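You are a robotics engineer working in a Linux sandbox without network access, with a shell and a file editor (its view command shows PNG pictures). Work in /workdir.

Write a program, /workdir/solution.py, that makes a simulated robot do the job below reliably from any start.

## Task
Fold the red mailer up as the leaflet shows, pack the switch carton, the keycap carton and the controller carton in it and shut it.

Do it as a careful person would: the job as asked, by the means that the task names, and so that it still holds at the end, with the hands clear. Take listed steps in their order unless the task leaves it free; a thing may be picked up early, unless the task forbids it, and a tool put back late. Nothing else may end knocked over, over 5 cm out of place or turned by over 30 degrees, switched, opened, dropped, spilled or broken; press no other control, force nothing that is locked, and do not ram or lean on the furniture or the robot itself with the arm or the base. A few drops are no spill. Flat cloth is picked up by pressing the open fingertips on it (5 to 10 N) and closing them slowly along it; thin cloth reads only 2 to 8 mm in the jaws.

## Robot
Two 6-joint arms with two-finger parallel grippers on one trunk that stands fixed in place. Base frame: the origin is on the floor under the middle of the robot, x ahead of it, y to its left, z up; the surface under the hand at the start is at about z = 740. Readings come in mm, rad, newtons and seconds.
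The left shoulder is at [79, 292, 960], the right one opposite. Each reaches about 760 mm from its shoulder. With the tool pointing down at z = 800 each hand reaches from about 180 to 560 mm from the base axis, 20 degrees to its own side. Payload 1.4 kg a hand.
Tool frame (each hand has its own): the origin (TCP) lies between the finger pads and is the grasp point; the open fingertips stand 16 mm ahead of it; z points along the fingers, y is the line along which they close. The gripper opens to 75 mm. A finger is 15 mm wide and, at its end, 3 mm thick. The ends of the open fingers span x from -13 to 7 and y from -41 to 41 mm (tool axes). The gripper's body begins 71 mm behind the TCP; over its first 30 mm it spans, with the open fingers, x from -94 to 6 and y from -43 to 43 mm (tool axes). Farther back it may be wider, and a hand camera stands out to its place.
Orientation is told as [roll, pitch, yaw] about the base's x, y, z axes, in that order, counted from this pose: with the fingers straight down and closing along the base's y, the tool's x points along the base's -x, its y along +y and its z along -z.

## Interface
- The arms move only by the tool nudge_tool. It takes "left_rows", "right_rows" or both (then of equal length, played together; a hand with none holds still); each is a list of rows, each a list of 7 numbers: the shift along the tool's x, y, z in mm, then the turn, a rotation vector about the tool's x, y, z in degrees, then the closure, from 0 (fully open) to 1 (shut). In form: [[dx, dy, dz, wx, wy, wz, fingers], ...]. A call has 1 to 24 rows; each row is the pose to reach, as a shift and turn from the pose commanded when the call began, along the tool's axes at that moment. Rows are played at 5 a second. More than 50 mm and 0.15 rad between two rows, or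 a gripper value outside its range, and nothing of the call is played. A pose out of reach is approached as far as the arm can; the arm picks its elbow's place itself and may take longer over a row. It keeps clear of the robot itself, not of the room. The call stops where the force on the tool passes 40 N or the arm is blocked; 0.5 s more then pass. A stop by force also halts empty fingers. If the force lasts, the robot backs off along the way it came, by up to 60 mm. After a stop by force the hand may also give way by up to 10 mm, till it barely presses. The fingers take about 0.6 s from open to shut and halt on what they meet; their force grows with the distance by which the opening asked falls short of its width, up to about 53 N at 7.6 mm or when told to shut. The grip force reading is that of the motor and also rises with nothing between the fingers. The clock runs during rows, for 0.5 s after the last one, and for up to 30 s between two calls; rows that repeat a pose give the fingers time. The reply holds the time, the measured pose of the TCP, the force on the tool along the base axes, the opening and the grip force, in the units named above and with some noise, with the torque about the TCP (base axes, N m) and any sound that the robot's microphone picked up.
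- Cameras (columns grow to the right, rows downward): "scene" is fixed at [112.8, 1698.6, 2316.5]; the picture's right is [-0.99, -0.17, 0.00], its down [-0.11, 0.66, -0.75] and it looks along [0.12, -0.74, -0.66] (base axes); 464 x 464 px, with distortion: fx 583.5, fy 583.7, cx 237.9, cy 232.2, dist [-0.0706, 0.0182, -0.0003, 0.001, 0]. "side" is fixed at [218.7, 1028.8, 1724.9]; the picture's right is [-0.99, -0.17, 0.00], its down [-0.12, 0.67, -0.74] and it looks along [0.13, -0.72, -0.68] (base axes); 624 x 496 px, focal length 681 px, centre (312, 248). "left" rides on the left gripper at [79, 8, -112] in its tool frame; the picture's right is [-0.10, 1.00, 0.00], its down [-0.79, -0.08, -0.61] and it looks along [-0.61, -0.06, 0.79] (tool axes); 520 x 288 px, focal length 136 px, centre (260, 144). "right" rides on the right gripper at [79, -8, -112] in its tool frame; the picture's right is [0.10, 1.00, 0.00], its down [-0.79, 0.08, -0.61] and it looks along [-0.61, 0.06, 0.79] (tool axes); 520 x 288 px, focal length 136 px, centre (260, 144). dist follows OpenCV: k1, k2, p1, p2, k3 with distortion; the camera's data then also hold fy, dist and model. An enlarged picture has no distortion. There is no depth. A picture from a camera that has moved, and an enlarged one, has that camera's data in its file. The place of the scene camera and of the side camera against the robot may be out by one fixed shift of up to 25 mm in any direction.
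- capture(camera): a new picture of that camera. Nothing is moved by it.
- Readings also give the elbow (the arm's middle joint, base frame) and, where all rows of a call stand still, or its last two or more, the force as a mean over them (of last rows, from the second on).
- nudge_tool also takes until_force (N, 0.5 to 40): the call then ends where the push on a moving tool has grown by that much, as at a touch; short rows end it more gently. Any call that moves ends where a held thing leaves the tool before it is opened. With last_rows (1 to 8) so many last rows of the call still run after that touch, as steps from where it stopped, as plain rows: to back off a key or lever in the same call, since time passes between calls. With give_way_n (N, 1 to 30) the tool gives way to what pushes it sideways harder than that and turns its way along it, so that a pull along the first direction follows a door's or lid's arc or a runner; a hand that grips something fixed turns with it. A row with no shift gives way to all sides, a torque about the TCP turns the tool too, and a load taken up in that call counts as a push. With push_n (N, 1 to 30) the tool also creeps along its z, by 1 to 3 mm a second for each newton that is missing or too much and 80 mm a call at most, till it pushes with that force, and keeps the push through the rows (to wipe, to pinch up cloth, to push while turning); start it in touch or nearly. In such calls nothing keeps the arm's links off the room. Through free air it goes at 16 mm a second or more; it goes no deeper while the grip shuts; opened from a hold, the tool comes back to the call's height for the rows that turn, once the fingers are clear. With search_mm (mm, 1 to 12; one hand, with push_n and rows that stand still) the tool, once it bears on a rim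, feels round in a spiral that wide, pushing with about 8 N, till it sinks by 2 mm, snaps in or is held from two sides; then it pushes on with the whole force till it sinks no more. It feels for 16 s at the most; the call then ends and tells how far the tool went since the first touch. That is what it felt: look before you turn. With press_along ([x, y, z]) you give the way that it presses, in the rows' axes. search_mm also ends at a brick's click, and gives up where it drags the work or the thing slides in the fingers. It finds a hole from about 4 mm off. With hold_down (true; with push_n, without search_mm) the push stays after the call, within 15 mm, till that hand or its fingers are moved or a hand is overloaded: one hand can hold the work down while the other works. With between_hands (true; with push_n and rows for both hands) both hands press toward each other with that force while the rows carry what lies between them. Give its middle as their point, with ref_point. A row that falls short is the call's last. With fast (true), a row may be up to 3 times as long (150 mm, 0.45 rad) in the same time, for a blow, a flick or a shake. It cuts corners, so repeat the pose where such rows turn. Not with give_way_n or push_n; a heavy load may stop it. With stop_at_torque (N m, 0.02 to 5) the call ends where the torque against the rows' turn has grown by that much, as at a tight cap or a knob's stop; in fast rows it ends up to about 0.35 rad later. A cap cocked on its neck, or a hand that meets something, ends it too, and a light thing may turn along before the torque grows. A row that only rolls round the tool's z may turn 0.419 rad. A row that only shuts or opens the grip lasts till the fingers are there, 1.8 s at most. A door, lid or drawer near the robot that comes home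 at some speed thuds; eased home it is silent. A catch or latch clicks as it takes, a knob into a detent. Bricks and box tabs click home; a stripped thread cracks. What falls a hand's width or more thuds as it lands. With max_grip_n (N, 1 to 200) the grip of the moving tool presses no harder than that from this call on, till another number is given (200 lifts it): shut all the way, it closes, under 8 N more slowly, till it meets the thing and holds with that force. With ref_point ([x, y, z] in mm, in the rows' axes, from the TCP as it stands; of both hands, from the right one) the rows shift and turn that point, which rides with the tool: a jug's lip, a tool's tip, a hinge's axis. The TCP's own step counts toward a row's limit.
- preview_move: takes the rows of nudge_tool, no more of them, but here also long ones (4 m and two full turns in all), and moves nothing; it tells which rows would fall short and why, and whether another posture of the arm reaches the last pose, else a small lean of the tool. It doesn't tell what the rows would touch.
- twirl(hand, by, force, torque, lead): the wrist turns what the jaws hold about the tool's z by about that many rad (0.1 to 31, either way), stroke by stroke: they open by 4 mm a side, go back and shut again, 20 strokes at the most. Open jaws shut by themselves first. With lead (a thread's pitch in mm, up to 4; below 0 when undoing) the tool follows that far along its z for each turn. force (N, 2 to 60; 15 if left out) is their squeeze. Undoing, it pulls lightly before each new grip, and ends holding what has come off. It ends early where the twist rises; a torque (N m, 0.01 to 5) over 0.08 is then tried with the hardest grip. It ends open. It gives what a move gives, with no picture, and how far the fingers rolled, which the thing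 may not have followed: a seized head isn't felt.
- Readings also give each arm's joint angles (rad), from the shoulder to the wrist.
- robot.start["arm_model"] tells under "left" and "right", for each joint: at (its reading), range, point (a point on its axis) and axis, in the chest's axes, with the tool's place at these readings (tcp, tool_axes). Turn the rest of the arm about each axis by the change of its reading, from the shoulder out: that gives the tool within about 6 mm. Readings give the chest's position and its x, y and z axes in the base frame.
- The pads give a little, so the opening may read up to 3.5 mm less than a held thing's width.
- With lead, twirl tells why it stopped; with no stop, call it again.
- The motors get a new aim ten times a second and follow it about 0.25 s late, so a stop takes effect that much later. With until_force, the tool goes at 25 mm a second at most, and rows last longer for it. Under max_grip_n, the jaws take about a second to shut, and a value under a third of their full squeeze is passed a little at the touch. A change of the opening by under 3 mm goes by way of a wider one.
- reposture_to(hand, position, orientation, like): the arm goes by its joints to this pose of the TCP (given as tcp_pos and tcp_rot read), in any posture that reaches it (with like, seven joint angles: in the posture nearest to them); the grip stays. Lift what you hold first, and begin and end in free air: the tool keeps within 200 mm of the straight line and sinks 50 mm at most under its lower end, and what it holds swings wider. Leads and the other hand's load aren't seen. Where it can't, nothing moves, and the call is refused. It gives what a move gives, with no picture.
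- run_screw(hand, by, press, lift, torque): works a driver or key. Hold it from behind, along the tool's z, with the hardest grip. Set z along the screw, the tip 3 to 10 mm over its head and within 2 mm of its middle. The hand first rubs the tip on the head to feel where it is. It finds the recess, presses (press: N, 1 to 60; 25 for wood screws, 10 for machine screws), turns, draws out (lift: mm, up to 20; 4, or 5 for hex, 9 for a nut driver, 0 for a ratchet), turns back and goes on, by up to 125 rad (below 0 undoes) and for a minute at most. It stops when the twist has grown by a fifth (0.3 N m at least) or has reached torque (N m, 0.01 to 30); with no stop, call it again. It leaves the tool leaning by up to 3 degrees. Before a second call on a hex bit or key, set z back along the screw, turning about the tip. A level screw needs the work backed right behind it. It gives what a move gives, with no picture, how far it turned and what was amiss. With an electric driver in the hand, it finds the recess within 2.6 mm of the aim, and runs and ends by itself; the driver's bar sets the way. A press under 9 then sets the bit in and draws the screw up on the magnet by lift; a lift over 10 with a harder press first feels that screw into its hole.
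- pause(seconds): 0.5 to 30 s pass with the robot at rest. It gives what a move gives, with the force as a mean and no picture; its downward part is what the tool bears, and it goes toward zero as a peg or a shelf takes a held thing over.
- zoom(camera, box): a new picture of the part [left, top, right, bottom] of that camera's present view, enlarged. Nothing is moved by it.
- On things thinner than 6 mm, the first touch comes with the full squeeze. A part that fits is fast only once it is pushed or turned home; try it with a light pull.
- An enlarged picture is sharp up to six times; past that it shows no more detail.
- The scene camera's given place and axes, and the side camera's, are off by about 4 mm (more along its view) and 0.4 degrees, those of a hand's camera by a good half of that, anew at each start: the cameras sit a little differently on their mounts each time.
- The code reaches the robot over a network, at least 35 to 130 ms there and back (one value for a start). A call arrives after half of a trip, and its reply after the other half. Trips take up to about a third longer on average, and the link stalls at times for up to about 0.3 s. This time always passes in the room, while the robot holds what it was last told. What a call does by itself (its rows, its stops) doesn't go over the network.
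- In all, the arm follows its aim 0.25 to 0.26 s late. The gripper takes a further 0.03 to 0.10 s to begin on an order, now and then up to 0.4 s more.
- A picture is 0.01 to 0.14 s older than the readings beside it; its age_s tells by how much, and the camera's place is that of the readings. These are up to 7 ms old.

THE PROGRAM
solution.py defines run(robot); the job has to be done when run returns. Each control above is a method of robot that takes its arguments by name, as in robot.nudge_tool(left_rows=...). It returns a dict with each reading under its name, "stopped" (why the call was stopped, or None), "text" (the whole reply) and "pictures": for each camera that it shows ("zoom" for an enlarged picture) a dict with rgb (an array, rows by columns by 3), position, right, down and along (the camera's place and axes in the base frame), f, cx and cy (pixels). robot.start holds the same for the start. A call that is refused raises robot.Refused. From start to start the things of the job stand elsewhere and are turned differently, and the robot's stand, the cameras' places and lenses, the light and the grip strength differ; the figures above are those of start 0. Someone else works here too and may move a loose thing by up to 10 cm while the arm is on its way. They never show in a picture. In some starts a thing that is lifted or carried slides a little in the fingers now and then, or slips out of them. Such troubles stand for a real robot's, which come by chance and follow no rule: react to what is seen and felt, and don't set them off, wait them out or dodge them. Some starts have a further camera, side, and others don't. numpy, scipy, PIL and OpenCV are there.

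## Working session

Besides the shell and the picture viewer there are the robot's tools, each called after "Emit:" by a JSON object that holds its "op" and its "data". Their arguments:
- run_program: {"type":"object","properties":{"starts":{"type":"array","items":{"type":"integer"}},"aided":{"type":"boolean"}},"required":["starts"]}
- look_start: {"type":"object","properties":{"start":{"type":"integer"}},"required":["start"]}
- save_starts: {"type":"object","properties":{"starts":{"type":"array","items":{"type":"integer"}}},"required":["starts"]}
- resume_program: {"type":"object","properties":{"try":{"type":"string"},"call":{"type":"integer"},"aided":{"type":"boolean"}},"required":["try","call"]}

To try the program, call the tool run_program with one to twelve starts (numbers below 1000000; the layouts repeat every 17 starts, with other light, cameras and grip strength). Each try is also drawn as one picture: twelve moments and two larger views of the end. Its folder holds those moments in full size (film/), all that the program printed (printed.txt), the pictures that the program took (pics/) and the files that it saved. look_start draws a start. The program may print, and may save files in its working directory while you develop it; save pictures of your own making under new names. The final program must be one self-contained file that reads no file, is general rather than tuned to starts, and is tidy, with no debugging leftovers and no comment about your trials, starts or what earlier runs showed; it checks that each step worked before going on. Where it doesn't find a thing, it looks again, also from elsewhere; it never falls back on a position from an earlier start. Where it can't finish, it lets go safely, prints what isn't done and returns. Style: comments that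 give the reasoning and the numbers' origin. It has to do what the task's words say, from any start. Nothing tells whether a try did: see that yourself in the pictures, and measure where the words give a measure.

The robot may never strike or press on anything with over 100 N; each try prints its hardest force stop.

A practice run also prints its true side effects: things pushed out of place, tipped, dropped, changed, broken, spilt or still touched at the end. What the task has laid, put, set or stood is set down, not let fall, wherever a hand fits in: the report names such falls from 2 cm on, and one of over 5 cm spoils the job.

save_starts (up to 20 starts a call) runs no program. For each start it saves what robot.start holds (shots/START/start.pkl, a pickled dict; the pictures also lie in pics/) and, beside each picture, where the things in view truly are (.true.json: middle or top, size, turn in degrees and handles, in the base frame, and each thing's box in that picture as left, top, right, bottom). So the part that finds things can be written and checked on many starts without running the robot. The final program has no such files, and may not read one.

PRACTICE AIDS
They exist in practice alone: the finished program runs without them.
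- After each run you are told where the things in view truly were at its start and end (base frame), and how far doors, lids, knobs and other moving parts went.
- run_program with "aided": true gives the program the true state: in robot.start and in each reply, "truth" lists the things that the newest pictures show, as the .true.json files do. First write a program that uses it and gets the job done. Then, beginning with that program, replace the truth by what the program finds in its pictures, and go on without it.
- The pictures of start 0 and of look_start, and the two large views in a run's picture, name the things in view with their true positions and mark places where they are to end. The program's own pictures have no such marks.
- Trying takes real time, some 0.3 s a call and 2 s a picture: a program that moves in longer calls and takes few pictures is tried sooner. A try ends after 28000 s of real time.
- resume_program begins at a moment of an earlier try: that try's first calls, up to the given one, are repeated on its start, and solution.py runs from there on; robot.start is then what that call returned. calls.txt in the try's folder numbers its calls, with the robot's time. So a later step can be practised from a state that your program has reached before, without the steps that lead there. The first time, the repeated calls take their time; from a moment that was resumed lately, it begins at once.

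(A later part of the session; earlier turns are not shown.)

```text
truly, parts that move: red mailer left front ear turns from 90 (shut) to 0 (open) degrees: -0 at the start, -10.8 to 150.3 on the way, 89.4 at the end; red mailer left outer wall turns from 90 (shut) to 0 (open) degrees: -0 at the start, -0.1 to 90.4 on the way, 89.5 at the end; red mailer left wall top turns from 90 (shut) to 0 (open) degrees: -0 at the start, -0.2 to 95 on the way, 88 at the end; red mailer left inner wall turns from 90 (shut) to 0 (open) degrees: -0 at the start, -0 to 110.5 on the way, 91.3 at the end; red mailer left back ear turns from 90 (shut) to 0 (open) degrees: 0 at the start, -6.6 to 140.9 on the way, 89.4 at the end; red mailer front wall turns from 90 (shut) to 0 (open) degrees: 0 at the start, 0 to 140 on the way, 84.8 at the end; red mailer back wall turns from 90 (shut) to 0 (open) degrees: -0 at the start, -0 to 91.3 on the way, 91.3 at the end; red mailer left lid wing turns from 90 (shut) to 0 (open) degrees: 0 at the start, -0.3 to 91.4 on the way, 88.9 at the end
The mailer is folded, packed and shut.

start 355: the program ran to its end; ended at 658 s after 359 calls; force stops 0; side effects: none; picture: runs/122_start355/film.png
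truly, at the start (base frame, mm): red mailer middle [411.0, 97.0, 741.0], turned -89.0 degrees; switch carton middle [637.0, 331.0, 749.0], turned -59.0 degrees; red mailer inside top [415.0, 97.0, 743.0], turned -89.0 degrees; keycap carton middle [496.0, -133.0, 748.0], turned 67.0 degrees; controller carton middle [586.0, -184.0, 748.0], turned 20.0 degrees; red mailer left front ear middle [329.0, 207.0, 741.0], turned to -0.0 degrees (shut 90.0, open 0.0); red mailer right front ear middle [334.0, -18.0, 741.0], turned to -0.0 degrees (shut 90.0, open 0.0); red mailer left outer wall middle [408.0, 219.0, 741.0], turned to -0.0 degrees (shut 90.0, open 0.0); red mailer left wall top middle [407.0, 252.0, 741.0], turned to -0.0 degrees (shut 90.0, open 0.0); red mailer right inner wall middle [415.0, -90.0, 741.0], turned to -0.0 degrees (shut 90.0, open 0.0); red mailer right wall top middle [415.0, -58.0, 741.0], turned to -0.0 degrees (shut 90.0, open 0.0); red mailer right outer wall middle [414.0, -26.0, 741.0], turned to -0.0 degrees (shut 90.0, open 0.0); red mailer left inner wall middle [406.0, 283.0, 741.0], turned to -0.0 degrees (shut 90.0, open 0.0); red mailer front wall middle [331.0, 95.0, 741.0], turned to 0.0 degrees (shut 90.0, open 0.0); red mailer left back ear middle [487.0, 211.0, 741.0], turned to 0.0 degrees (shut 90.0, open 0.0); red mailer right back ear middle [493.0, -14.0, 741.0], turned to 0.0 degrees (shut 90.0, open 0.0)
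truly, at the end (base frame, mm): red mailer middle [431.0, -1.0, 741.0], turned -90.0 degrees; switch carton middle [427.0, 40.0, 752.0], turned 0.0 degrees; red mailer inside top [435.0, -1.0, 743.0], turned -90.0 degrees; keycap carton middle [428.0, -61.0, 751.0], turned 4.0 degrees; controller carton middle [430.0, 1.0, 751.0], turned 1.0 degrees; red mailer right wall top middle [432.0, -91.0, 799.0], turned to 94.8 degrees (shut 90.0, open 0.0); red mailer left wall top middle [430.0, 89.0, 800.0], turned to 86.9 degrees (shut 90.0, open 0.0); red mailer right outer wall middle [432.0, -94.0, 771.0], turned to 89.5 degrees (shut 90.0, open 0.0); red mailer left outer wall middle [430.0, 93.0, 771.0], turned to 89.5 degrees (shut 90.0, open 0.0); red mailer right front ear middle [400.0, -91.0, 771.0], turned to 89.4 degrees (shut 90.0, open 0.0); red mailer left front ear middle [399.0, 89.0, 771.0], turned to 89.4 degrees (shut 90.0, open 0.0); red mailer right lid wing middle [433.0, -83.0, 776.0], turned to 88.8 degrees (shut 90.0, open 0.0); red mailer right inner wall middle [432.0, -87.0, 771.0], turned to 84.5 degrees (shut 90.0, open 0.0); red mailer left inner wall middle [430.0, 85.0, 772.0], turned to 92.4 degrees (shut 90.0, open 0.0); red mailer left lid wing middle [431.0, 81.0, 776.0], turned to 88.9 degrees (shut 90.0, open 0.0); red mailer right back ear middle [460.0, -91.0, 769.0], turned to 89.5 degrees (shut 90.0, open 0.0)
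truly, parts that move: red mailer left front ear turns from 90 (shut) to 0 (open) degrees: -0 at the start, -13.3 to 146.7 on the way, 89.4 at the end; red mailer right front ear turns from 90 (shut) to 0 (open) degrees: -0 at the start, -13.3 to 149.1 on the way, 89.4 at the end; red mailer left outer wall turns from 90 (shut) to 0 (open) degrees: -0 at the start, -0.1 to 90.4 on the way, 89.5 at the end; red mailer left wall top turns from 90 (shut) to 0 (open) degrees: -0 at the start, -0.2 to 98.5 on the way, 86.9 at the end; red mailer right inner wall turns from 90 (shut) to 0 (open) degrees: -0 at the start, -0 to 110.8 on the way, 84.5 at the end; red mailer right wall top turns from 90 (shut) to 0 (open) degrees: -0 at the start, -0.2 to 97 on the way, 94.8 at the end; red mailer right outer wall turns from 90 (shut) to 0 (open) degrees: -0 at the start, -0 to 90.4 on the way, 89.5 at the end; red mailer left inner wall turns from 90 (shut) to 0 (open) degrees: -0 at the start, -0 to 109.8 on the way, 92.4 at the end
While trying to pack the controller carton: stopped in row 6 (right hand): the held thing left the tool; the commanded pose is now the measured one
While putting the controller carton back: the controller carton slipped out
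While trying to pack the controller carton: the fingers cannot get at the controller carton
The mailer is folded, packed and shut.

start 356: the program ran to its end; ended at 597 s after 316 calls; force stops 0; side effects: none; picture: runs/122_start356/film.png
truly, at the start (base frame, mm): red mailer middle [352.0, 54.0, 741.0], turned -105.0 degrees; switch carton middle [611.0, 299.0, 749.0], turned -78.0 degrees; red mailer inside top [356.0, 53.0, 743.0], turned -105.0 degrees; keycap carton middle [521.0, -307.0, 748.0], turned 53.0 degrees; controller carton middle [425.0, -283.0, 748.0], turned 36.0 degrees; red mailer left front ear middle [305.0, 183.0, 741.0], turned to -0.0 degrees (shut 90.0, open 0.0); red mailer front wall middle [274.0, 75.0, 741.0], turned to 0.0 degrees (shut 90.0, open 0.0); red mailer right inner wall middle [303.0, -126.0, 741.0], turned to -0.0 degrees (shut 90.0, open 0.0); red mailer right wall top middle [311.0, -96.0, 741.0], turned to -0.0 degrees (shut 90.0, open 0.0); red mailer left outer wall middle [384.0, 172.0, 741.0], turned to -0.0 degrees (shut 90.0, open 0.0); red mailer right outer wall middle [320.0, -65.0, 741.0], turned to -0.0 degrees (shut 90.0, open 0.0); red mailer left wall top middle [392.0, 203.0, 741.0], turned to -0.0 degrees (shut 90.0, open 0.0); red mailer right back ear middle [399.0, -75.0, 741.0], turned to 0.0 degrees (shut 90.0, open 0.0); red mailer right front ear middle [246.0, -34.0, 741.0], turned to -0.0 degrees (shut 90.0, open 0.0); red mailer left inner wall middle [400.0, 234.0, 741.0], turned to -0.0 degrees (shut 90.0, open 0.0); red mailer left back ear middle [457.0, 142.0, 741.0], turned to 0.0 degrees (shut 90.0, open 0.0)
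truly, at the end (base frame, mm): red mailer middle [448.0, 3.0, 741.0], turned -88.0 degrees; switch carton middle [447.0, 56.0, 752.0], turned 1.0 degrees; red mailer inside top [452.0, 3.0, 743.0], turned -88.0 degrees; keycap carton middle [448.0, -52.0, 751.0], turned 5.0 degrees; controller carton middle [446.0, 3.0, 751.0], turned 3.0 degrees; red mailer right wall top middle [452.0, -87.0, 799.0], turned to 94.9 degrees (shut 90.0, open 0.0); red mailer left wall top middle [445.0, 93.0, 800.0], turned to 86.1 degrees (shut 90.0, open 0.0); red mailer right front ear middle [421.0, -88.0, 771.0], turned to 89.4 degrees (shut 90.0, open 0.0); red mailer right outer wall middle [452.0, -90.0, 771.0], turned to 89.5 degrees (shut 90.0, open 0.0); red mailer left outer wall middle [445.0, 97.0, 771.0], turned to 89.5 degrees (shut 90.0, open 0.0); red mailer left front ear middle [413.0, 92.0, 771.0], turned to 89.4 degrees (shut 90.0, open 0.0); red mailer right lid wing middle [453.0, -79.0, 776.0], turned to 88.9 degrees (shut 90.0, open 0.0); red mailer right inner wall middle [452.0, -83.0, 771.0], turned to 84.4 degrees (shut 90.0, open 0.0); red mailer left inner wall middle [445.0, 90.0, 772.0], turned to 93.2 degrees (shut 90.0, open 0.0); red mailer left lid wing middle [446.0, 86.0, 776.0], turned to 88.9 degrees (shut 90.0, open 0.0); red mailer right back ear middle [480.0, -86.0, 769.0], turned to 89.5 degrees (shut 90.0, open 0.0)
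truly, parts that move: red mailer left front ear turns from 90 (shut) to 0 (open) degrees: -0 at the start, -14.4 to 150.6 on the way, 89.4 at the end; red mailer front wall turns from 90 (shut) to 0 (open) degrees: 0 at the start, 0 to 141.7 on the way, 85.2 at the end; red mailer right inner wall turns from 90 (shut) to 0 (open) degrees: -0 at the start, -0 to 111.2 on the way, 84.4 at the end; red mailer right wall top turns from 90 (shut) to 0 (open) degrees: -0 at the start, -0.2 to 97.8 on the way, 94.9 at the end; red mailer left outer wall turns from 90 (shut) to 0 (open) degrees: -0 at the start, -0.1 to 90.4 on the way, 89.5 at the end; red mailer right outer wall turns from 90 (shut) to 0 (open) degrees: -0 at the start, -0 to 90.4 on the way, 89.5 at the end; red mailer left wall top turns from 90 (shut) to 0 (open) degrees: -0 at the start, -0.2 to 98.6 on the way, 86.1 at the end; red mailer right back ear turns from 90 (shut) to 0 (open) degrees: 0 at the start, -6.6 to 142.2 on the way, 89.5 at the end
The mailer is folded, packed and shut.

start 357: the program ran to its end; ended at 634 s after 339 calls; force stops 1, the hardest at 40 N; side effects: none; picture: runs/122_start357/film.png
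truly, at the start (base frame, mm): red mailer middle [309.0, 72.0, 741.0], turned -105.0 degrees; switch carton middle [330.0, 392.0, 749.0], turned 172.0 degrees; red mailer inside top [313.0, 71.0, 743.0], turned -105.0 degrees; keycap carton middle [537.0, -183.0, 748.0], turned -163.0 degrees; controller carton middle [434.0, -224.0, 748.0], turned -14.0 degrees; red mailer right back ear middle [357.0, -57.0, 741.0], turned to 0.0 degrees (shut 90.0, open 0.0); red mailer right wall top middle [270.0, -78.0, 741.0], turned to -0.0 degrees (shut 90.0, open 0.0); red mailer right outer wall middle [278.0, -47.0, 741.0], turned to -0.0 degrees (shut 90.0, open 0.0); red mailer right inner wall middle [262.0, -108.0, 741.0], turned to -0.0 degrees (shut 90.0, open 0.0); red mailer right lid wing middle [437.0, -69.0, 741.0], turned to 0.0 degrees (shut 90.0, open 0.0); red mailer right front ear middle [204.0, -17.0, 741.0], turned to -0.0 degrees (shut 90.0, open 0.0); red mailer left outer wall middle [340.0, 190.0, 741.0], turned to -0.0 degrees (shut 90.0, open 0.0); red mailer left front ear middle [261.0, 201.0, 741.0], turned to -0.0 degrees (shut 90.0, open 0.0); red mailer back wall middle [387.0, 51.0, 741.0], turned to -0.0 degrees (shut 90.0, open 0.0); red mailer left wall top middle [349.0, 222.0, 741.0], turned to -0.0 degrees (shut 90.0, open 0.0); red mailer front wall middle [232.0, 92.0, 741.0], turned to 0.0 degrees (shut 90.0, open 0.0)
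truly, at the end (base frame, mm): red mailer middle [444.0, 0.0, 741.0], turned -89.0 degrees; switch carton middle [444.0, 53.0, 752.0], turned 180.0 degrees; red mailer inside top [448.0, 1.0, 743.0], turned -89.0 degrees; keycap carton middle [442.0, -51.0, 751.0], turned -179.0 degrees; controller carton middle [442.0, 2.0, 751.0], turned 1.0 degrees; red mailer left wall top middle [443.0, 91.0, 800.0], turned to 87.1 degrees (shut 90.0, open 0.0); red mailer right wall top middle [445.0, -90.0, 799.0], turned to 94.8 degrees (shut 90.0, open 0.0); red mailer left outer wall middle [443.0, 94.0, 771.0], turned to 89.5 degrees (shut 90.0, open 0.0); red mailer right front ear middle [414.0, -90.0, 771.0], turned to 89.4 degrees (shut 90.0, open 0.0); red mailer right outer wall middle [445.0, -93.0, 771.0], turned to 89.6 degrees (shut 90.0, open 0.0); red mailer left front ear middle [411.0, 90.0, 771.0], turned to 89.4 degrees (shut 90.0, open 0.0); red mailer left inner wall middle [443.0, 87.0, 772.0], turned to 92.2 degrees (shut 90.0, open 0.0); red mailer left lid wing middle [444.0, 83.0, 776.0], turned to 88.9 degrees (shut 90.0, open 0.0); red mailer right lid wing middle [446.0, -82.0, 776.0], turned to 88.2 degrees (shut 90.0, open 0.0); red mailer right inner wall middle [445.0, -86.0, 771.0], turned to 85.2 degrees (shut 90.0, open 0.0); red mailer left back ear middle [471.0, 91.0, 769.0], turned to 89.4 degrees (shut 90.0, open 0.0)
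truly, parts that move: red mailer right back ear turns from 90 (shut) to 0 (open) degrees: 0 at the start, -6.7 to 139.7 on the way, 89.5 at the end; red mailer right wall top turns from 90 (shut) to 0 (open) degrees: -0 at the start, -0.2 to 94.8 on the way, 94.8 at the end; red mailer right outer wall turns from 90 (shut) to 0 (open) degrees: -0 at the start, -0 to 90.4 on the way, 89.6 at the end; red mailer right inner wall turns from 90 (shut) to 0 (open) degrees: -0 at the start, -0 to 108.4 on the way, 85.2 at the end; red mailer right lid wing turns from 90 (shut) to 0 (open) degrees: 0 at the start, -0.3 to 89.7 on the way, 88.2 at the end; red mailer right front ear turns from 90 (shut) to 0 (open) degrees: -0 at the start, -10.8 to 148.2 on the way, 89.4 at the end; red mailer left outer wall turns from 90 (shut) to 0 (open) degrees: -0 at the start, -0.1 to 90.4 on the way, 89.5 at the end; red mailer left front ear turns from 90 (shut) to 0 (open) degrees: -0 at the start, -10.8 to 151.3 on the way, 89.4 at the end
While trying to pack the keycap carton: stopped in row 2 (right hand): the force on the tool passed its limit at 40 N (the readings are from after the stop); the commanded pose is now the measured one
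The mailer is folded, packed and shut.

start 358: the program ran to its end; ended at 610 s after 322 calls; force stops 0; side effects: none; picture: runs/122_start358/film.png
truly, at the start (base frame, mm): red mailer middle [280.0, -50.0, 741.0], turned -65.0 degrees; switch carton middle [542.0, 194.0, 749.0], turned 102.0 degrees; red mailer inside top [284.0, -48.0, 743.0], turned -65.0 degrees; keycap carton middle [513.0, -329.0, 748.0], turned -41.0 degrees; controller carton middle [401.0, -313.0, 748.0], turned -67.0 degrees; red mailer right wall top middle [347.0, -190.0, 741.0], turned to -0.0 degrees (shut 90.0, open 0.0); red mailer right inner wall middle [361.0, -218.0, 741.0], turned to -0.0 degrees (shut 90.0, open 0.0); red mailer left outer wall middle [228.0, 61.0, 741.0], turned to -0.0 degrees (shut 90.0, open 0.0); red mailer right outer wall middle [333.0, -161.0, 741.0], turned to -0.0 degrees (shut 90.0, open 0.0); red mailer left back ear middle [303.0, 85.0, 741.0], turned to 0.0 degrees (shut 90.0, open 0.0); red mailer right front ear middle [257.0, -186.0, 741.0], turned to -0.0 degrees (shut 90.0, open 0.0); red mailer left wall top middle [214.0, 90.0, 741.0], turned to -0.0 degrees (shut 90.0, open 0.0); red mailer back wall middle [353.0, -15.0, 741.0], turned to -0.0 degrees (shut 90.0, open 0.0); red mailer left inner wall middle [200.0, 118.0, 741.0], turned to -0.0 degrees (shut 90.0, open 0.0); red mailer left front ear middle [161.0, 17.0, 741.0], turned to -0.0 degrees (shut 90.0, open 0.0); red mailer right back ear middle [400.0, -117.0, 741.0], turned to 0.0 degrees (shut 90.0, open 0.0)
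truly, at the end (base frame, mm): red mailer middle [418.0, -7.0, 742.0], turned -87.0 degrees; switch carton middle [414.0, 44.0, 752.0], turned 2.0 degrees; red mailer inside top [422.0, -7.0, 743.0], turned -87.0 degrees; keycap carton middle [420.0, -57.0, 751.0], turned 3.0 degrees; controller carton middle [416.0, -6.0, 751.0], turned 4.0 degrees; red mailer left wall top middle [413.0, 83.0, 799.0], turned to 94.0 degrees (shut 90.0, open 0.0); red mailer right wall top middle [422.0, -97.0, 799.0], turned to 95.0 degrees (shut 90.0, open 0.0); red mailer left outer wall middle [413.0, 86.0, 771.0], turned to 89.5 degrees (shut 90.0, open 0.0); red mailer right front ear middle [391.0, -99.0, 771.0], turned to 89.4 degrees (shut 90.0, open 0.0); red mailer right outer wall middle [422.0, -101.0, 771.0], turned to 89.5 degrees (shut 90.0, open 0.0); red mailer left front ear middle [382.0, 81.0, 771.0], turned to 89.4 degrees (shut 90.0, open 0.0); red mailer left lid wing middle [415.0, 75.0, 776.0], turned to 88.9 degrees (shut 90.0, open 0.0); red mailer left inner wall middle [414.0, 79.0, 771.0], turned to 85.3 degrees (shut 90.0, open 0.0); red mailer right lid wing middle [423.0, -89.0, 776.0], turned to 88.8 degrees (shut 90.0, open 0.0); red mailer right inner wall middle [422.0, -94.0, 771.0], turned to 84.3 degrees (shut 90.0, open 0.0); red mailer right back ear middle [450.0, -96.0, 769.0], turned to 89.5 degrees (shut 90.0, open 0.0)
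truly, parts that move: red mailer right wall top turns from 90 (shut) to 0 (open) degrees: -0 at the start, -0.2 to 97.5 on the way, 95 at the end; red mailer right inner wall turns from 90 (shut) to 0 (open) degrees: -0 at the start, -0 to 110.7 on the way, 84.3 at the end; red mailer left outer wall turns from 90 (shut) to 0 (open) degrees: -0 at the start, -0.1 to 90.4 on the way, 89.5 at the end; red mailer right outer wall turns from 90 (shut) to 0 (open) degrees: -0 at the start, -0 to 90.4 on the way, 89.5 at the end; red mailer left back ear turns from 90 (shut) to 0 (open) degrees: 0 at the start, -6.2 to 142 on the way, 89.5 at the end; red mailer right front ear turns from 90 (shut) to 0 (open) degrees: -0 at the start, -13.4 to 152.8 on the way, 89.4 at the end; red mailer left wall top turns from 90 (shut) to 0 (open) degrees: -0 at the start, -0.2 to 98.2 on the way, 94 at the end; red mailer back wall turns from 90 (shut) to 0 (open) degrees: -0 at the start, -0 to 91.3 on the way, 91.3 at the end
The mailer is folded, packed and shut.

start 359: the program ran to its end; ended at 626 s after 329 calls; force stops 0; side effects: none; picture: runs/122_start359/film.png
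truly, at the start (base frame, mm): red mailer middle [439.0, 47.0, 741.0], turned -107.0 degrees; switch carton middle [582.0, 276.0, 749.0], turned 173.0 degrees; red mailer inside top [443.0, 46.0, 743.0], turned -107.0 degrees; keycap carton middle [680.0, -217.0, 748.0], turned -28.0 degrees; controller carton middle [452.0, -271.0, 748.0], turned 31.0 degrees; red mailer front wall middle [362.0, 71.0, 741.0], turned to 0.0 degrees (shut 90.0, open 0.0); red mailer left front ear middle [397.0, 178.0, 741.0], turned to -0.0 degrees (shut 90.0, open 0.0); red mailer left outer wall middle [475.0, 164.0, 741.0], turned to -0.0 degrees (shut 90.0, open 0.0); red mailer right front ear middle [330.0, -37.0, 741.0], turned to -0.0 degrees (shut 90.0, open 0.0); red mailer left wall top middle [485.0, 195.0, 741.0], turned to -0.0 degrees (shut 90.0, open 0.0); red mailer left inner wall middle [494.0, 225.0, 741.0], turned to -0.0 degrees (shut 90.0, open 0.0); red mailer right outer wall middle [402.0, -70.0, 741.0], turned to -0.0 degrees (shut 90.0, open 0.0); red mailer back wall middle [516.0, 23.0, 741.0], turned to -0.0 degrees (shut 90.0, open 0.0); red mailer left back ear middle [548.0, 131.0, 741.0], turned to 0.0 degrees (shut 90.0, open 0.0); red mailer right wall top middle [393.0, -101.0, 741.0], turned to -0.0 degrees (shut 90.0, open 0.0); red mailer right inner wall middle [383.0, -131.0, 741.0], turned to -0.0 degrees (shut 90.0, open 0.0)
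truly, at the end (base frame, mm): red mailer middle [421.0, -10.0, 741.0], turned -89.0 degrees; switch carton middle [423.0, 42.0, 752.0], turned -180.0 degrees; red mailer inside top [425.0, -10.0, 743.0], turned -89.0 degrees; keycap carton middle [419.0, -62.0, 751.0], turned 2.0 degrees; controller carton middle [423.0, -10.0, 751.0], turned 1.0 degrees; red mailer left wall top middle [421.0, 80.0, 800.0], turned to 89.5 degrees (shut 90.0, open 0.0); red mailer right wall top middle [422.0, -100.0, 799.0], turned to 94.6 degrees (shut 90.0, open 0.0); red mailer left outer wall middle [421.0, 84.0, 771.0], turned to 89.5 degrees (shut 90.0, open 0.0); red mailer left front ear middle [389.0, 80.0, 771.0], turned to 89.4 degrees (shut 90.0, open 0.0); red mailer right outer wall middle [422.0, -104.0, 771.0], turned to 89.6 degrees (shut 90.0, open 0.0); red mailer right front ear middle [391.0, -100.0, 771.0], turned to 89.4 degrees (shut 90.0, open 0.0); red mailer left inner wall middle [421.0, 76.0, 771.0], turned to 89.8 degrees (shut 90.0, open 0.0); red mailer left lid wing middle [422.0, 72.0, 776.0], turned to 88.9 degrees (shut 90.0, open 0.0); red mailer left back ear middle [449.0, 80.0, 769.0], turned to 89.4 degrees (shut 90.0, open 0.0); red mailer right lid wing middle [423.0, -93.0, 776.0], turned to 87.7 degrees (shut 90.0, open 0.0); red mailer right inner wall middle [422.0, -97.0, 771.0], turned to 85.9 degrees (shut 90.0, open 0.0)
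truly, parts that move: red mailer front wall turns from 90 (shut) to 0 (open) degrees: 0 at the start, 0 to 141.4 on the way, 85 at the end; red mailer left front ear turns from 90 (shut) to 0 (open) degrees: -0 at the start, -13.7 to 151.4 on the way, 89.4 at the end; red mailer left outer wall turns from 90 (shut) to 0 (open) degrees: -0 at the start, -0.1 to 90.4 on the way, 89.5 at the end; red mailer right front ear turns from 90 (shut) to 0 (open) degrees: -0 at the start, -13.7 to 151.1 on the way, 89.4 at the end; red mailer left wall top turns from 90 (shut) to 0 (open) degrees: -0 at the start, -0.2 to 97.2 on the way, 89.5 at the end; red mailer left inner wall turns from 90 (shut) to 0 (open) degrees: -0 at the start, -0.1 to 107.6 on the way, 89.8 at the end; red mailer right outer wall turns from 90 (shut) to 0 (open) degrees: -0 at the start, -0 to 90.4 on the way, 89.6 at the end; red mailer back wall turns from 90 (shut) to 0 (open) degrees: -0 at the start, -0 to 91.3 on the way, 91.3 at the end
The mailer is folded, packed and shut.

start 360: the program ran to its end; ended at 606 s after 316 calls; force stops 0; side effects: none; picture: runs/122_start360/film.png
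truly, at the start (base frame, mm): red mailer middle [313.0, 25.0, 741.0], turned -89.0 degrees; switch carton middle [493.0, 246.0, 749.0], turned -125.0 degrees; red mailer inside top [317.0, 25.0, 743.0], turned -89.0 degrees; keycap carton middle [352.0, -318.0, 748.0], turned -103.0 degrees; controller carton middle [471.0, -212.0, 748.0], turned -173.0 degrees; red mailer left outer wall middle [309.0, 148.0, 741.0], turned to -0.0 degrees (shut 90.0, open 0.0); red mailer left wall top middle [309.0, 180.0, 741.0], turned to -0.0 degrees (shut 90.0, open 0.0); red mailer left back ear middle [389.0, 139.0, 741.0], turned to 0.0 degrees (shut 90.0, open 0.0); red mailer left front ear middle [231.0, 135.0, 741.0], turned to -0.0 degrees (shut 90.0, open 0.0); red mailer left inner wall middle [308.0, 211.0, 741.0], turned to -0.0 degrees (shut 90.0, open 0.0); red mailer front wall middle [232.0, 23.0, 741.0], turned to 0.0 degrees (shut 90.0, open 0.0); red mailer back wall middle [393.0, 27.0, 741.0], turned to -0.0 degrees (shut 90.0, open 0.0); red mailer left lid wing middle [470.0, 132.0, 741.0], turned to 0.0 degrees (shut 90.0, open 0.0); red mailer right front ear middle [236.0, -89.0, 741.0], turned to -0.0 degrees (shut 90.0, open 0.0); red mailer lid middle [472.0, 29.0, 741.0], turned to -0.0 degrees (shut 90.0, open 0.0); red mailer right outer wall middle [316.0, -97.0, 741.0], turned to -0.0 degrees (shut 90.0, open 0.0)
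truly, at the end (base frame, mm): red mailer middle [438.0, 9.0, 741.0], turned -90.0 degrees; switch carton middle [439.0, 62.0, 752.0], turned 179.0 degrees; red mailer inside top [442.0, 9.0, 743.0], turned -90.0 degrees; keycap carton middle [437.0, -42.0, 751.0], turned -177.0 degrees; controller carton middle [435.0, 10.0, 751.0], turned -179.0 degrees; red mailer right wall top middle [438.0, -81.0, 799.0], turned to 94.4 degrees (shut 90.0, open 0.0); red mailer left wall top middle [437.0, 99.0, 800.0], turned to 87.6 degrees (shut 90.0, open 0.0); red mailer right front ear middle [406.0, -81.0, 771.0], turned to 89.4 degrees (shut 90.0, open 0.0); red mailer right outer wall middle [438.0, -84.0, 771.0], turned to 89.6 degrees (shut 90.0, open 0.0); red mailer left front ear middle [406.0, 99.0, 771.0], turned to 89.4 degrees (shut 90.0, open 0.0); red mailer left outer wall middle [437.0, 103.0, 771.0], turned to 89.5 degrees (shut 90.0, open 0.0); red mailer right lid wing middle [439.0, -73.0, 776.0], turned to 88.8 degrees (shut 90.0, open 0.0); red mailer right inner wall middle [438.0, -77.0, 771.0], turned to 84.9 degrees (shut 90.0, open 0.0); red mailer left inner wall middle [437.0, 96.0, 772.0], turned to 91.7 degrees (shut 90.0, open 0.0); red mailer left lid wing middle [438.0, 92.0, 776.0], turned to 88.9 degrees (shut 90.0, open 0.0); red mailer right back ear middle [466.0, -81.0, 769.0], turned to 89.5 degrees (shut 90.0, open 0.0)
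truly, parts that move: red mailer left outer wall turns from 90 (shut) to 0 (open) degrees: -0 at the start, -0.1 to 90.4 on the way, 89.5 at the end; red mailer left wall top turns from 90 (shut) to 0 (open) degrees: -0 at the start, -0.2 to 95.7 on the way, 87.6 at the end; red mailer left back ear turns from 90 (shut) to 0 (open) degrees: 0 at the start, -6.7 to 140.5 on the way, 89.4 at the end; red mailer left front ear turns from 90 (shut) to 0 (open) degrees: -0 at the start, -12.6 to 150.3 on the way, 89.4 at the end; red mailer left inner wall turns from 90 (shut) to 0 (open) degrees: -0 at the start, -0 to 108.8 on the way, 91.7 at the end; red mailer front wall turns from 90 (shut) to 0 (open) degrees: 0 at the start, 0 to 140.9 on the way, 85 at the end; red mailer back wall turns from 90 (shut) to 0 (open) degrees: -0 at the start, -0 to 91.3 on the way, 91.3 at the end; red mailer left lid wing turns from 90 (shut) to 0 (open) degrees: 0 at the start, -0.3 to 91.5 on the way, 88.9 at the end
The mailer is folded, packed and shut.

start 361: the program ran to its end; ended at 630 s after 332 calls; force stops 0; side effects: none; picture: runs/122_start361/film.png
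truly, at the start (base frame, mm): red mailer middle [339.0, -17.0, 741.0], turned -67.0 degrees; switch carton middle [428.0, 232.0, 749.0], turned -150.0 degrees; red mailer inside top [343.0, -16.0, 743.0], turned -67.0 degrees; keycap carton middle [439.0, -286.0, 748.0], turned 158.0 degrees; controller carton middle [204.0, -381.0, 748.0], turned 86.0 degrees; red mailer left front ear middle [222.0, 55.0, 741.0], turned to -0.0 degrees (shut 90.0, open 0.0); red mailer left outer wall middle [291.0, 95.0, 741.0], turned to -0.0 degrees (shut 90.0, open 0.0); red mailer left wall top middle [278.0, 125.0, 741.0], turned to -0.0 degrees (shut 90.0, open 0.0); red mailer front wall middle [266.0, -49.0, 741.0], turned to 0.0 degrees (shut 90.0, open 0.0); red mailer left inner wall middle [266.0, 154.0, 741.0], turned to -0.0 degrees (shut 90.0, open 0.0); red mailer left back ear middle [368.0, 117.0, 741.0], turned to 0.0 degrees (shut 90.0, open 0.0); red mailer back wall middle [414.0, 15.0, 741.0], turned to -0.0 degrees (shut 90.0, open 0.0); red mailer right front ear middle [311.0, -152.0, 741.0], turned to -0.0 degrees (shut 90.0, open 0.0); red mailer left lid wing middle [446.0, 140.0, 741.0], turned to 0.0 degrees (shut 90.0, open 0.0); red mailer right outer wall middle [388.0, -130.0, 741.0], turned to -0.0 degrees (shut 90.0, open 0.0); red mailer right wall top middle [400.0, -160.0, 741.0], turned to -0.0 degrees (shut 90.0, open 0.0)
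truly, at the end (base frame, mm): red mailer middle [425.0, -4.0, 741.0], turned -89.0 degrees; switch carton middle [422.0, 49.0, 752.0], turned 180.0 degrees; red mailer inside top [429.0, -4.0, 743.0], turned -89.0 degrees; keycap carton middle [427.0, -55.0, 751.0], turned -177.0 degrees; controller carton middle [425.0, -1.0, 751.0], turned 2.0 degrees; red mailer left wall top middle [423.0, 86.0, 800.0], turned to 89.7 degrees (shut 90.0, open 0.0); red mailer right wall top middle [427.0, -94.0, 799.0], turned to 94.6 degrees (shut 90.0, open 0.0); red mailer left outer wall middle [423.0, 89.0, 771.0], turned to 89.5 degrees (shut 90.0, open 0.0); red mailer right outer wall middle [428.0, -98.0, 771.0], turned to 89.6 degrees (shut 90.0, open 0.0); red mailer right front ear middle [396.0, -95.0, 771.0], turned to 89.4 degrees (shut 90.0, open 0.0); red mailer left front ear middle [392.0, 85.0, 771.0], turned to 89.4 degrees (shut 90.0, open 0.0); red mailer right lid wing middle [428.0, -87.0, 776.0], turned to 87.7 degrees (shut 90.0, open 0.0); red mailer left inner wall middle [424.0, 82.0, 771.0], turned to 89.6 degrees (shut 90.0, open 0.0); red mailer right inner wall middle [427.0, -91.0, 771.0], turned to 85.8 degrees (shut 90.0, open 0.0); red mailer left lid wing middle [425.0, 78.0, 776.0], turned to 88.9 degrees (shut 90.0, open 0.0); red mailer left back ear middle [452.0, 87.0, 769.0], turned to 89.4 degrees (shut 90.0, open 0.0)
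truly, parts that move: red mailer left front ear turns from 90 (shut) to 0 (open) degrees: -0 at the start, -12.3 to 152.9 on the way, 89.4 at the end; red mailer left outer wall turns from 90 (shut) to 0 (open) degrees: -0 at the start, -0.1 to 90.5 on the way, 89.5 at the end; red mailer left wall top turns from 90 (shut) to 0 (open) degrees: -0 at the start, -0.2 to 96.8 on the way, 89.7 at the end; red mailer front wall turns from 90 (shut) to 0 (open) degrees: 0 at the start, 0 to 140.7 on the way, 85.1 at the end; red mailer left inner wall turns from 90 (shut) to 0 (open) degrees: -0 at the start, -0.1 to 111.8 on the way, 89.6 at the end; red mailer left back ear turns from 90 (shut) to 0 (open) degrees: 0 at the start, -6.7 to 140 on the way, 89.4 at the end; red mailer back wall turns from 90 (shut) to 0 (open) degrees: -0 at the start, -0 to 91.3 on the way, 91.3 at the end; red mailer right front ear turns from 90 (shut) to 0 (open) degrees: -0 at the start, -12.3 to 151.5 on the way, 89.4 at the end
The mailer is folded, packed and shut.

start 362: the program ran to its end; ended at 623 s after 326 calls; force stops 0; side effects: none; picture: runs/122_start362/film.png
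truly, at the start (base frame, mm): red mailer middle [402.0, -94.0, 741.0], turned -83.0 degrees; switch carton middle [464.0, 201.0, 749.0], turned 40.0 degrees; red mailer inside top [406.0, -93.0, 743.0], turned -83.0 degrees; keycap carton middle [483.0, -429.0, 748.0], turned 98.0 degrees; controller carton middle [359.0, -440.0, 748.0], turned 160.0 degrees; red mailer left front ear middle [310.0, 8.0, 741.0], turned to -0.0 degrees (shut 90.0, open 0.0); red mailer left wall top middle [383.0, 60.0, 741.0], turned to -0.0 degrees (shut 90.0, open 0.0); red mailer left outer wall middle [387.0, 28.0, 741.0], turned to -0.0 degrees (shut 90.0, open 0.0); red mailer left inner wall middle [379.0, 91.0, 741.0], turned to -0.0 degrees (shut 90.0, open 0.0); red mailer front wall middle [323.0, -104.0, 741.0], turned to 0.0 degrees (shut 90.0, open 0.0); red mailer left back ear middle [467.0, 28.0, 741.0], turned to 0.0 degrees (shut 90.0, open 0.0); red mailer back wall middle [482.0, -84.0, 741.0], turned to -0.0 degrees (shut 90.0, open 0.0); red mailer right front ear middle [338.0, -215.0, 741.0], turned to -0.0 degrees (shut 90.0, open 0.0); red mailer left lid wing middle [548.0, 29.0, 741.0], turned to 0.0 degrees (shut 90.0, open 0.0); red mailer right outer wall middle [418.0, -215.0, 741.0], turned to -0.0 degrees (shut 90.0, open 0.0); red mailer lid middle [561.0, -74.0, 741.0], turned to -0.0 degrees (shut 90.0, open 0.0)
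truly, at the end (base frame, mm): red mailer middle [433.0, -1.0, 741.0], turned -90.0 degrees; switch carton middle [432.0, 52.0, 752.0], turned -1.0 degrees; red mailer inside top [437.0, -1.0, 743.0], turned -90.0 degrees; controller carton middle [430.0, -1.0, 751.0], turned -179.0 degrees; red mailer right wall top middle [432.0, -91.0, 799.0], turned to 94.8 degrees (shut 90.0, open 0.0); red mailer left wall top middle [433.0, 89.0, 800.0], turned to 88.3 degrees (shut 90.0, open 0.0); red mailer right outer wall middle [432.0, -94.0, 771.0], turned to 89.5 degrees (shut 90.0, open 0.0); red mailer right front ear middle [401.0, -91.0, 771.0], turned to 89.4 degrees (shut 90.0, open 0.0); red mailer left outer wall middle [433.0, 93.0, 771.0], turned to 89.5 degrees (shut 90.0, open 0.0); red mailer left front ear middle [402.0, 89.0, 771.0], turned to 89.4 degrees (shut 90.0, open 0.0); red mailer right lid wing middle [433.0, -83.0, 776.0], turned to 88.6 degrees (shut 90.0, open 0.0); red mailer right inner wall middle [432.0, -87.0, 771.0], turned to 84.8 degrees (shut 90.0, open 0.0); red mailer left inner wall middle [433.0, 86.0, 772.0], turned to 91.0 degrees (shut 90.0, open 0.0); red mailer left lid wing middle [434.0, 82.0, 776.0], turned to 88.9 degrees (shut 90.0, open 0.0); red mailer right back ear middle [461.0, -91.0, 769.0], turned to 89.5 degrees (shut 90.0, open 0.0); red mailer left back ear middle [462.0, 89.0, 769.0], turned to 89.4 degrees (shut 90.0, open 0.0)
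truly, parts that move: red mailer left front ear turns from 90 (shut) to 0 (open) degrees: -0 at the start, -11.6 to 144.4 on the way, 89.4 at the end; red mailer left wall top turns from 90 (shut) to 0 (open) degrees: -0 at the start, -0.2 to 95.3 on the way, 88.3 at the end; red mailer left outer wall turns from 90 (shut) to 0 (open) degrees: -0 at the start, -0.1 to 90.4 on the way, 89.5 at the end; red mailer left inner wall turns from 90 (shut) to 0 (open) degrees: -0 at the start, -0 to 111.2 on the way, 91 at the end; red mailer front wall turns from 90 (shut) to 0 (open) degrees: 0 at the start, 0 to 140.4 on the way, 85 at the end; red mailer left back ear turns from 90 (shut) to 0 (open) degrees: 0 at the start, -7.1 to 140.7 on the way, 89.4 at the end; red mailer back wall turns from 90 (shut) to 0 (open) degrees: -0 at the start, -0 to 91.3 on the way, 91.2 at the end; red mailer right front ear turns from 90 (shut) to 0 (open) degrees: -0 at the start, -11.6 to 151.3 on the way, 89.4 at the end
The mailer is folded, packed and shut.

start 363: the program ran to its end; ended at 670 s after 345 calls; force stops 0; side effects: none; picture: runs/122_start363/film.png
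truly, at the start (base frame, mm): red mailer middle [267.0, -15.0, 741.0], turned -90.0 degrees; switch carton middle [481.0, 258.0, 749.0], turned 28.0 degrees; red mailer inside top [271.0, -15.0, 743.0], turned -90.0 degrees; keycap carton middle [305.0, -359.0, 748.0], turned 104.0 degrees; controller carton middle [474.0, -413.0, 748.0], turned -112.0 degrees; red mailer left outer wall middle [268.0, 107.0, 741.0], turned to -0.0 degrees (shut 90.0, open 0.0); red mailer left wall top middle [268.0, 139.0, 741.0], turned to -0.0 degrees (shut 90.0, open 0.0); red mailer left front ear middle [189.0, 97.0, 741.0], turned to -0.0 degrees (shut 90.0, open 0.0); red mailer left back ear middle [347.0, 97.0, 741.0], turned to 0.0 degrees (shut 90.0, open 0.0); red mailer front wall middle [187.0, -15.0, 741.0], turned to 0.0 degrees (shut 90.0, open 0.0); red mailer back wall middle [348.0, -16.0, 741.0], turned to -0.0 degrees (shut 90.0, open 0.0); red mailer left inner wall middle [268.0, 171.0, 741.0], turned to -0.0 degrees (shut 90.0, open 0.0); red mailer left lid wing middle [428.0, 87.0, 741.0], turned to 0.0 degrees (shut 90.0, open 0.0); red mailer lid middle [427.0, -16.0, 741.0], turned to -0.0 degrees (shut 90.0, open 0.0); red mailer right inner wall middle [267.0, -202.0, 741.0], turned to -0.0 degrees (shut 90.0, open 0.0); red mailer right wall top middle [267.0, -170.0, 741.0], turned to -0.0 degrees (shut 90.0, open 0.0)
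truly, at the end (base frame, mm): red mailer middle [441.0, 8.0, 741.0], turned -88.0 degrees; switch carton middle [438.0, 61.0, 752.0], turned 2.0 degrees; red mailer inside top [445.0, 8.0, 743.0], turned -88.0 degrees; controller carton middle [437.0, 10.0, 751.0], turned -178.0 degrees; red mailer left wall top middle [438.0, 98.0, 800.0], turned to 88.4 degrees (shut 90.0, open 0.0); red mailer right wall top middle [444.0, -82.0, 799.0], turned to 94.6 degrees (shut 90.0, open 0.0); red mailer right front ear middle [413.0, -84.0, 771.0], turned to 89.4 degrees (shut 90.0, open 0.0); red mailer left outer wall middle [438.0, 101.0, 771.0], turned to 89.5 degrees (shut 90.0, open 0.0); red mailer left front ear middle [406.0, 97.0, 771.0], turned to 89.4 degrees (shut 90.0, open 0.0); red mailer right outer wall middle [445.0, -86.0, 771.0], turned to 89.5 degrees (shut 90.0, open 0.0); red mailer left inner wall middle [438.0, 94.0, 772.0], turned to 90.9 degrees (shut 90.0, open 0.0); red mailer left lid wing middle [439.0, 90.0, 776.0], turned to 88.9 degrees (shut 90.0, open 0.0); red mailer right lid wing middle [445.0, -75.0, 776.0], turned to 88.9 degrees (shut 90.0, open 0.0); red mailer right inner wall middle [444.0, -79.0, 771.0], turned to 84.7 degrees (shut 90.0, open 0.0); red mailer left back ear middle [466.0, 99.0, 769.0], turned to 89.4 degrees (shut 90.0, open 0.0); red mailer lid middle [441.0, 8.0, 797.0], turned to 91.4 degrees (shut 90.0, open 0.0)
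truly, parts that move: red mailer left outer wall turns from 90 (shut) to 0 (open) degrees: -0 at the start, -0.1 to 90.4 on the way, 89.5 at the end; red mailer left wall top turns from 90 (shut) to 0 (open) degrees: -0 at the start, -0.2 to 96.1 on the way, 88.4 at the end; red mailer left front ear turns from 90 (shut) to 0 (open) degrees: -0 at the start, -11.9 to 145.4 on the way, 89.4 at the end; red mailer left back ear turns from 90 (shut) to 0 (open) degrees: 0 at the start, -7.3 to 141.1 on the way, 89.4 at the end; red mailer front wall turns from 90 (shut) to 0 (open) degrees: 0 at the start, 0 to 140.5 on the way, 85.1 at the end; red mailer back wall turns from 90 (shut) to 0 (open) degrees: -0 at the start, -0 to 91.3 on the way, 91.3 at the end; red mailer left inner wall turns from 90 (shut) to 0 (open) degrees: -0 at the start, -0 to 104.9 on the way, 90.9 at the end; red mailer left lid wing turns from 90 (shut) to 0 (open) degrees: 0 at the start, -0.3 to 91.8 on the way, 88.9 at the end
While trying to lead the tuck in: the lid keeps leaving the fingers
The mailer is folded, packed and shut.
```

```bash
cd /workdir; for s in 355 357 362 363; do echo == $s; ls runs/122_start$s/pics/*.png | tail -32 | xargs -n1 basename | tr '\n' ' '; echo; done; cat dev/mont.py
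```

```text
== 355
243_left.png 244_right.png 246_left.png 247_right.png 268_left.png 269_right.png 271_left.png 272_right.png 275_zoom.png 286_left.png 287_right.png 289_zoom.png 300_left.png 301_right.png 303_zoom.png 321_left.png 322_right.png 328_left.png 329_right.png 331_right.png 344_left.png 345_right.png 351_left.png 352_right.png 361_left.png 362_right.png 377_left.png 378_right.png 400_left.png 401_right.png 403_left.png 404_right.png 
== 357
213_right.png 215_left.png 216_right.png 241_left.png 242_right.png 244_left.png 245_right.png 266_left.png 267_right.png 269_left.png 270_right.png 274_zoom.png 284_left.png 285_right.png 287_zoom.png 300_left.png 301_right.png 303_zoom.png 305_zoom.png 316_left.png 317_right.png 319_zoom.png 329_left.png 330_right.png 339_left.png 340_right.png 355_left.png 356_right.png 378_left.png 379_right.png 381_left.png 382_right.png 
== 362
194_right.png 209_left.png 210_right.png 212_left.png 213_right.png 238_left.png 239_right.png 241_left.png 242_right.png 263_left.png 264_right.png 266_left.png 267_right.png 270_zoom.png 281_left.png 282_right.png 284_zoom.png 295_left.png 296_right.png 298_zoom.png 309_left.png 310_right.png 316_left.png 317_right.png 326_left.png 327_right.png 342_left.png 343_right.png 367_left.png 368_right.png 370_left.png 371_right.png 
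== 363
207_right.png 209_left.png 210_right.png 235_left.png 236_right.png 238_left.png 239_right.png 260_left.png 261_right.png 263_left.png 264_right.png 268_zoom.png 278_left.png 279_right.png 281_zoom.png 292_left.png 293_right.png 295_zoom.png 306_left.png 307_right.png 316_left.png 317_right.png 332_left.png 333_right.png 358_left.png 359_right.png 361_left.png 362_right.png 385_left.png 386_right.png 388_left.png 389_right.png 
import sys,cv2,numpy as np
def mont(ims,out,cols=3):
    ims=[cv2.imread(i) if isinstance(i,str) else i for i in ims]
    h=max(i.shape[0] for i in ims); w=max(i.shape[1] for i in ims); n=(len(ims)+cols-1)//cols
    W=np.zeros((h*n,w*cols,3),np.uint8)
    for k,i in enumerate(ims): W[k//cols*h:k//cols*h+i.shape[0],k%cols*w:k%cols*w+i.shape[1]]=i
    cv2.imwrite(out,W)
if __name__=='__main__': mont(sys.argv[2:],'/workdir/pics/m.png',int(sys.argv[1]))
```

```bash
cd /workdir; ls src; wc -l src/*; cat src/i_*.py
```

```text
a_base.py
b_arm.py
c_model.py
d_see.py
e_cal.py
f_look.py
g_cartons.py
h_tray.py
i_pack.py
j_lid.py
k_main.py
  120 src/a_base.py
  287 src/b_arm.py
   83 src/c_model.py
  170 src/d_see.py
  101 src/e_cal.py
  148 src/f_look.py
  227 src/g_cartons.py
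  328 src/h_tray.py
   85 src/i_pack.py
  145 src/j_lid.py
  105 src/k_main.py
 1799 total
# ----------------------------------------------------------------------------------------- packing
# Where across the tray each carton goes. The thick fingers fit between the side walls only within
# 40 mm of the middle, or within 55 mm if they lean 12 degrees toward it. The last carton needs a gap
# of 48 mm for itself and the fingers; this leaves it 62, and 14 mm on each side for the wings.

BERTHS = {'switch': -51, 'keycap': 50, 'controller': -1}
PACKING_PITCH = 25      # keeps the fingers' back off the lid and their front off the front wall
# As near to the standing lid as the upright hand may go; the front wall hides least from there.
ABOVE_TRAY = Way((0, -56, 110), held(), gap=FULL_GAP)


def patch_in_tray(rig, shots, name):
    """The length of the longest patch of a carton's colour between the walls, and where across them it lies."""
    u, v = np.meshgrid(np.arange(-84, 85, 2.0), np.arange(-48, 49, 2.0))
    points = apply(rig.box, np.dstack([u, v, np.full_like(u, CARD + SIZES[name][2])]))
    beside = apply(rig.box, np.dstack([u + 130 * np.sign(u), v, 0 * u]))
    seen = np.zeros(u.shape, 'u1')
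    for shot in shots:
        bare = shot.at(shot.background, beside) > 0.9
        if bare.sum() > 100:
            table = np.log(np.median(shot.at(shot.rgb, beside)[bare], 0) + 3)
            seen |= shot.at(carton_pixels(shot, name, table)[0], points) > 0.5
    seen = cv2.morphologyEx(seen, cv2.MORPH_OPEN, np.ones((5, 5), 'u1'))
    outlines = cv2.findContours(seen, cv2.RETR_EXTERNAL, cv2.CHAIN_APPROX_NONE)[0]
    rectangles = map(cv2.minAreaRect, outlines)
    return max([(2 * max(sides) + 2, u[0, 0] + 2 * centre[0]) for centre, sides, _ in rectangles], default=(0, 0))


def in_tray(rig, name):
    """The key that is printed on the blue carton is as white as the controller carton, but it is only
    30 mm long even when blurred, while a carton shows 54 mm or more."""
    return patch_in_tray(rig, rig.shots, name)[0] > 40


def packed(rig, name):
    return name in rig.seated and in_tray(rig, name)


def over(u, above, v=5, gap=None):
    """The fingers round a carton in the tray, above it or beside it."""
    lean = -12 * np.sign(u) if 25 < abs(u) < 84 else 0
    return shifted(grip_on(PACKING_PITCH, lean, above, gap), (u, v, 0))


def take_out(rig, name):
    """Take out a carton that has slipped into the tray: it may lie where the tuck comes, or on another one."""
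    hand, gap = 'left' if BERTHS[name] < -25 else 'right', SIZES[name][0] + 24
    rig.move(hand, shifted(ABOVE_TRAY, (150, 0, 10)), ABOVE_TRAY, ABOVE_TRAY)
    across = patch_in_tray(rig, [rig.shot(hand)], name)[1]
    floor = CARD + max([SIZES[other][2] for other in rig.seated
                        if abs(BERTHS[other] - across) < (SIZES[other][0] + gap) / 2], default=0)
    u = np.clip(across * SIDE[hand], gap / 2 - 79, 79 - gap / 2)        # the outer finger stays inside the wall
    rig.seated.add(name)        # if the fingers cannot get at it, it stays as it lies
    rig.move(hand, over(u, 85, -25, gap), *[over(u, above, 0) for above in (70, 45, floor + 10, floor, floor)])
    rig.grip([hand], 0, 20)
    if not 12 < rig.width(hand) < SIZES[name][0] + 4:
        raise Trouble(f'the fingers cannot get at the {name} carton')
    rig.seated.remove(name)
    rig.carrying = Grip(hand, name, rig.box @ pose([230 * SIDE[hand], -20, 0]), PACKING_PITCH, gap)
    rig.move(hand, over(u, 40), over(u, 70), over(u, HIGH, -10), over(150, HIGH, -20), over(230, 60, -20))
    set_down(rig, rig.carrying.frame)


def pack(rig, name):
    """Set a carton down in the tray, lengthwise, and clear of where the tuck and the wings will come."""
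    rig.seated.discard(name)
    if name not in rig.cartons and in_tray(rig, name):
        take_out(rig, name)
    hand = pick(rig, name, [PACKING_PITCH]).hand
    berth = BERTHS[name] * SIDE[hand]
    rig.move(hand, over(180, LOW, -20))
    check_held(rig)
    rig.move(hand, over(150, HIGH, -20), over(berth, HIGH, -10), over(berth, 70), over(berth, 70))
    check_held(rig)
    rig.move(hand, *[over(berth, above) for above in (50, 30, 15, 6, CARD, CARD)])
    check_held(rig)
    if rig.lag(hand)[2] < -7:
        raise Trouble(f'the {name} carton caught on something')
    rig.grip([hand], rig.width(hand) + 7)
    del rig.cartons[name]
    rig.seated.add(name)
    rig.carrying = None
    rig.move(hand, over(berth, 30), over(berth, 70), over(berth, 85, -25), over(150, 95, -25))
```

```bash
cd /workdir; python3 dev/mont.py 2 runs/122_start362/pics/309_left.png runs/122_start362/pics/310_right.png runs/122_start363/pics/306_left.png runs/122_start363/pics/307_right.png runs/122_start355/pics/321_left.png runs/122_start355/pics/322_right.png runs/122_start355/pics/331_right.png runs/122_start355/pics/345_right.png
```

```text
(no output)
```

View /workdir/pics/m.png

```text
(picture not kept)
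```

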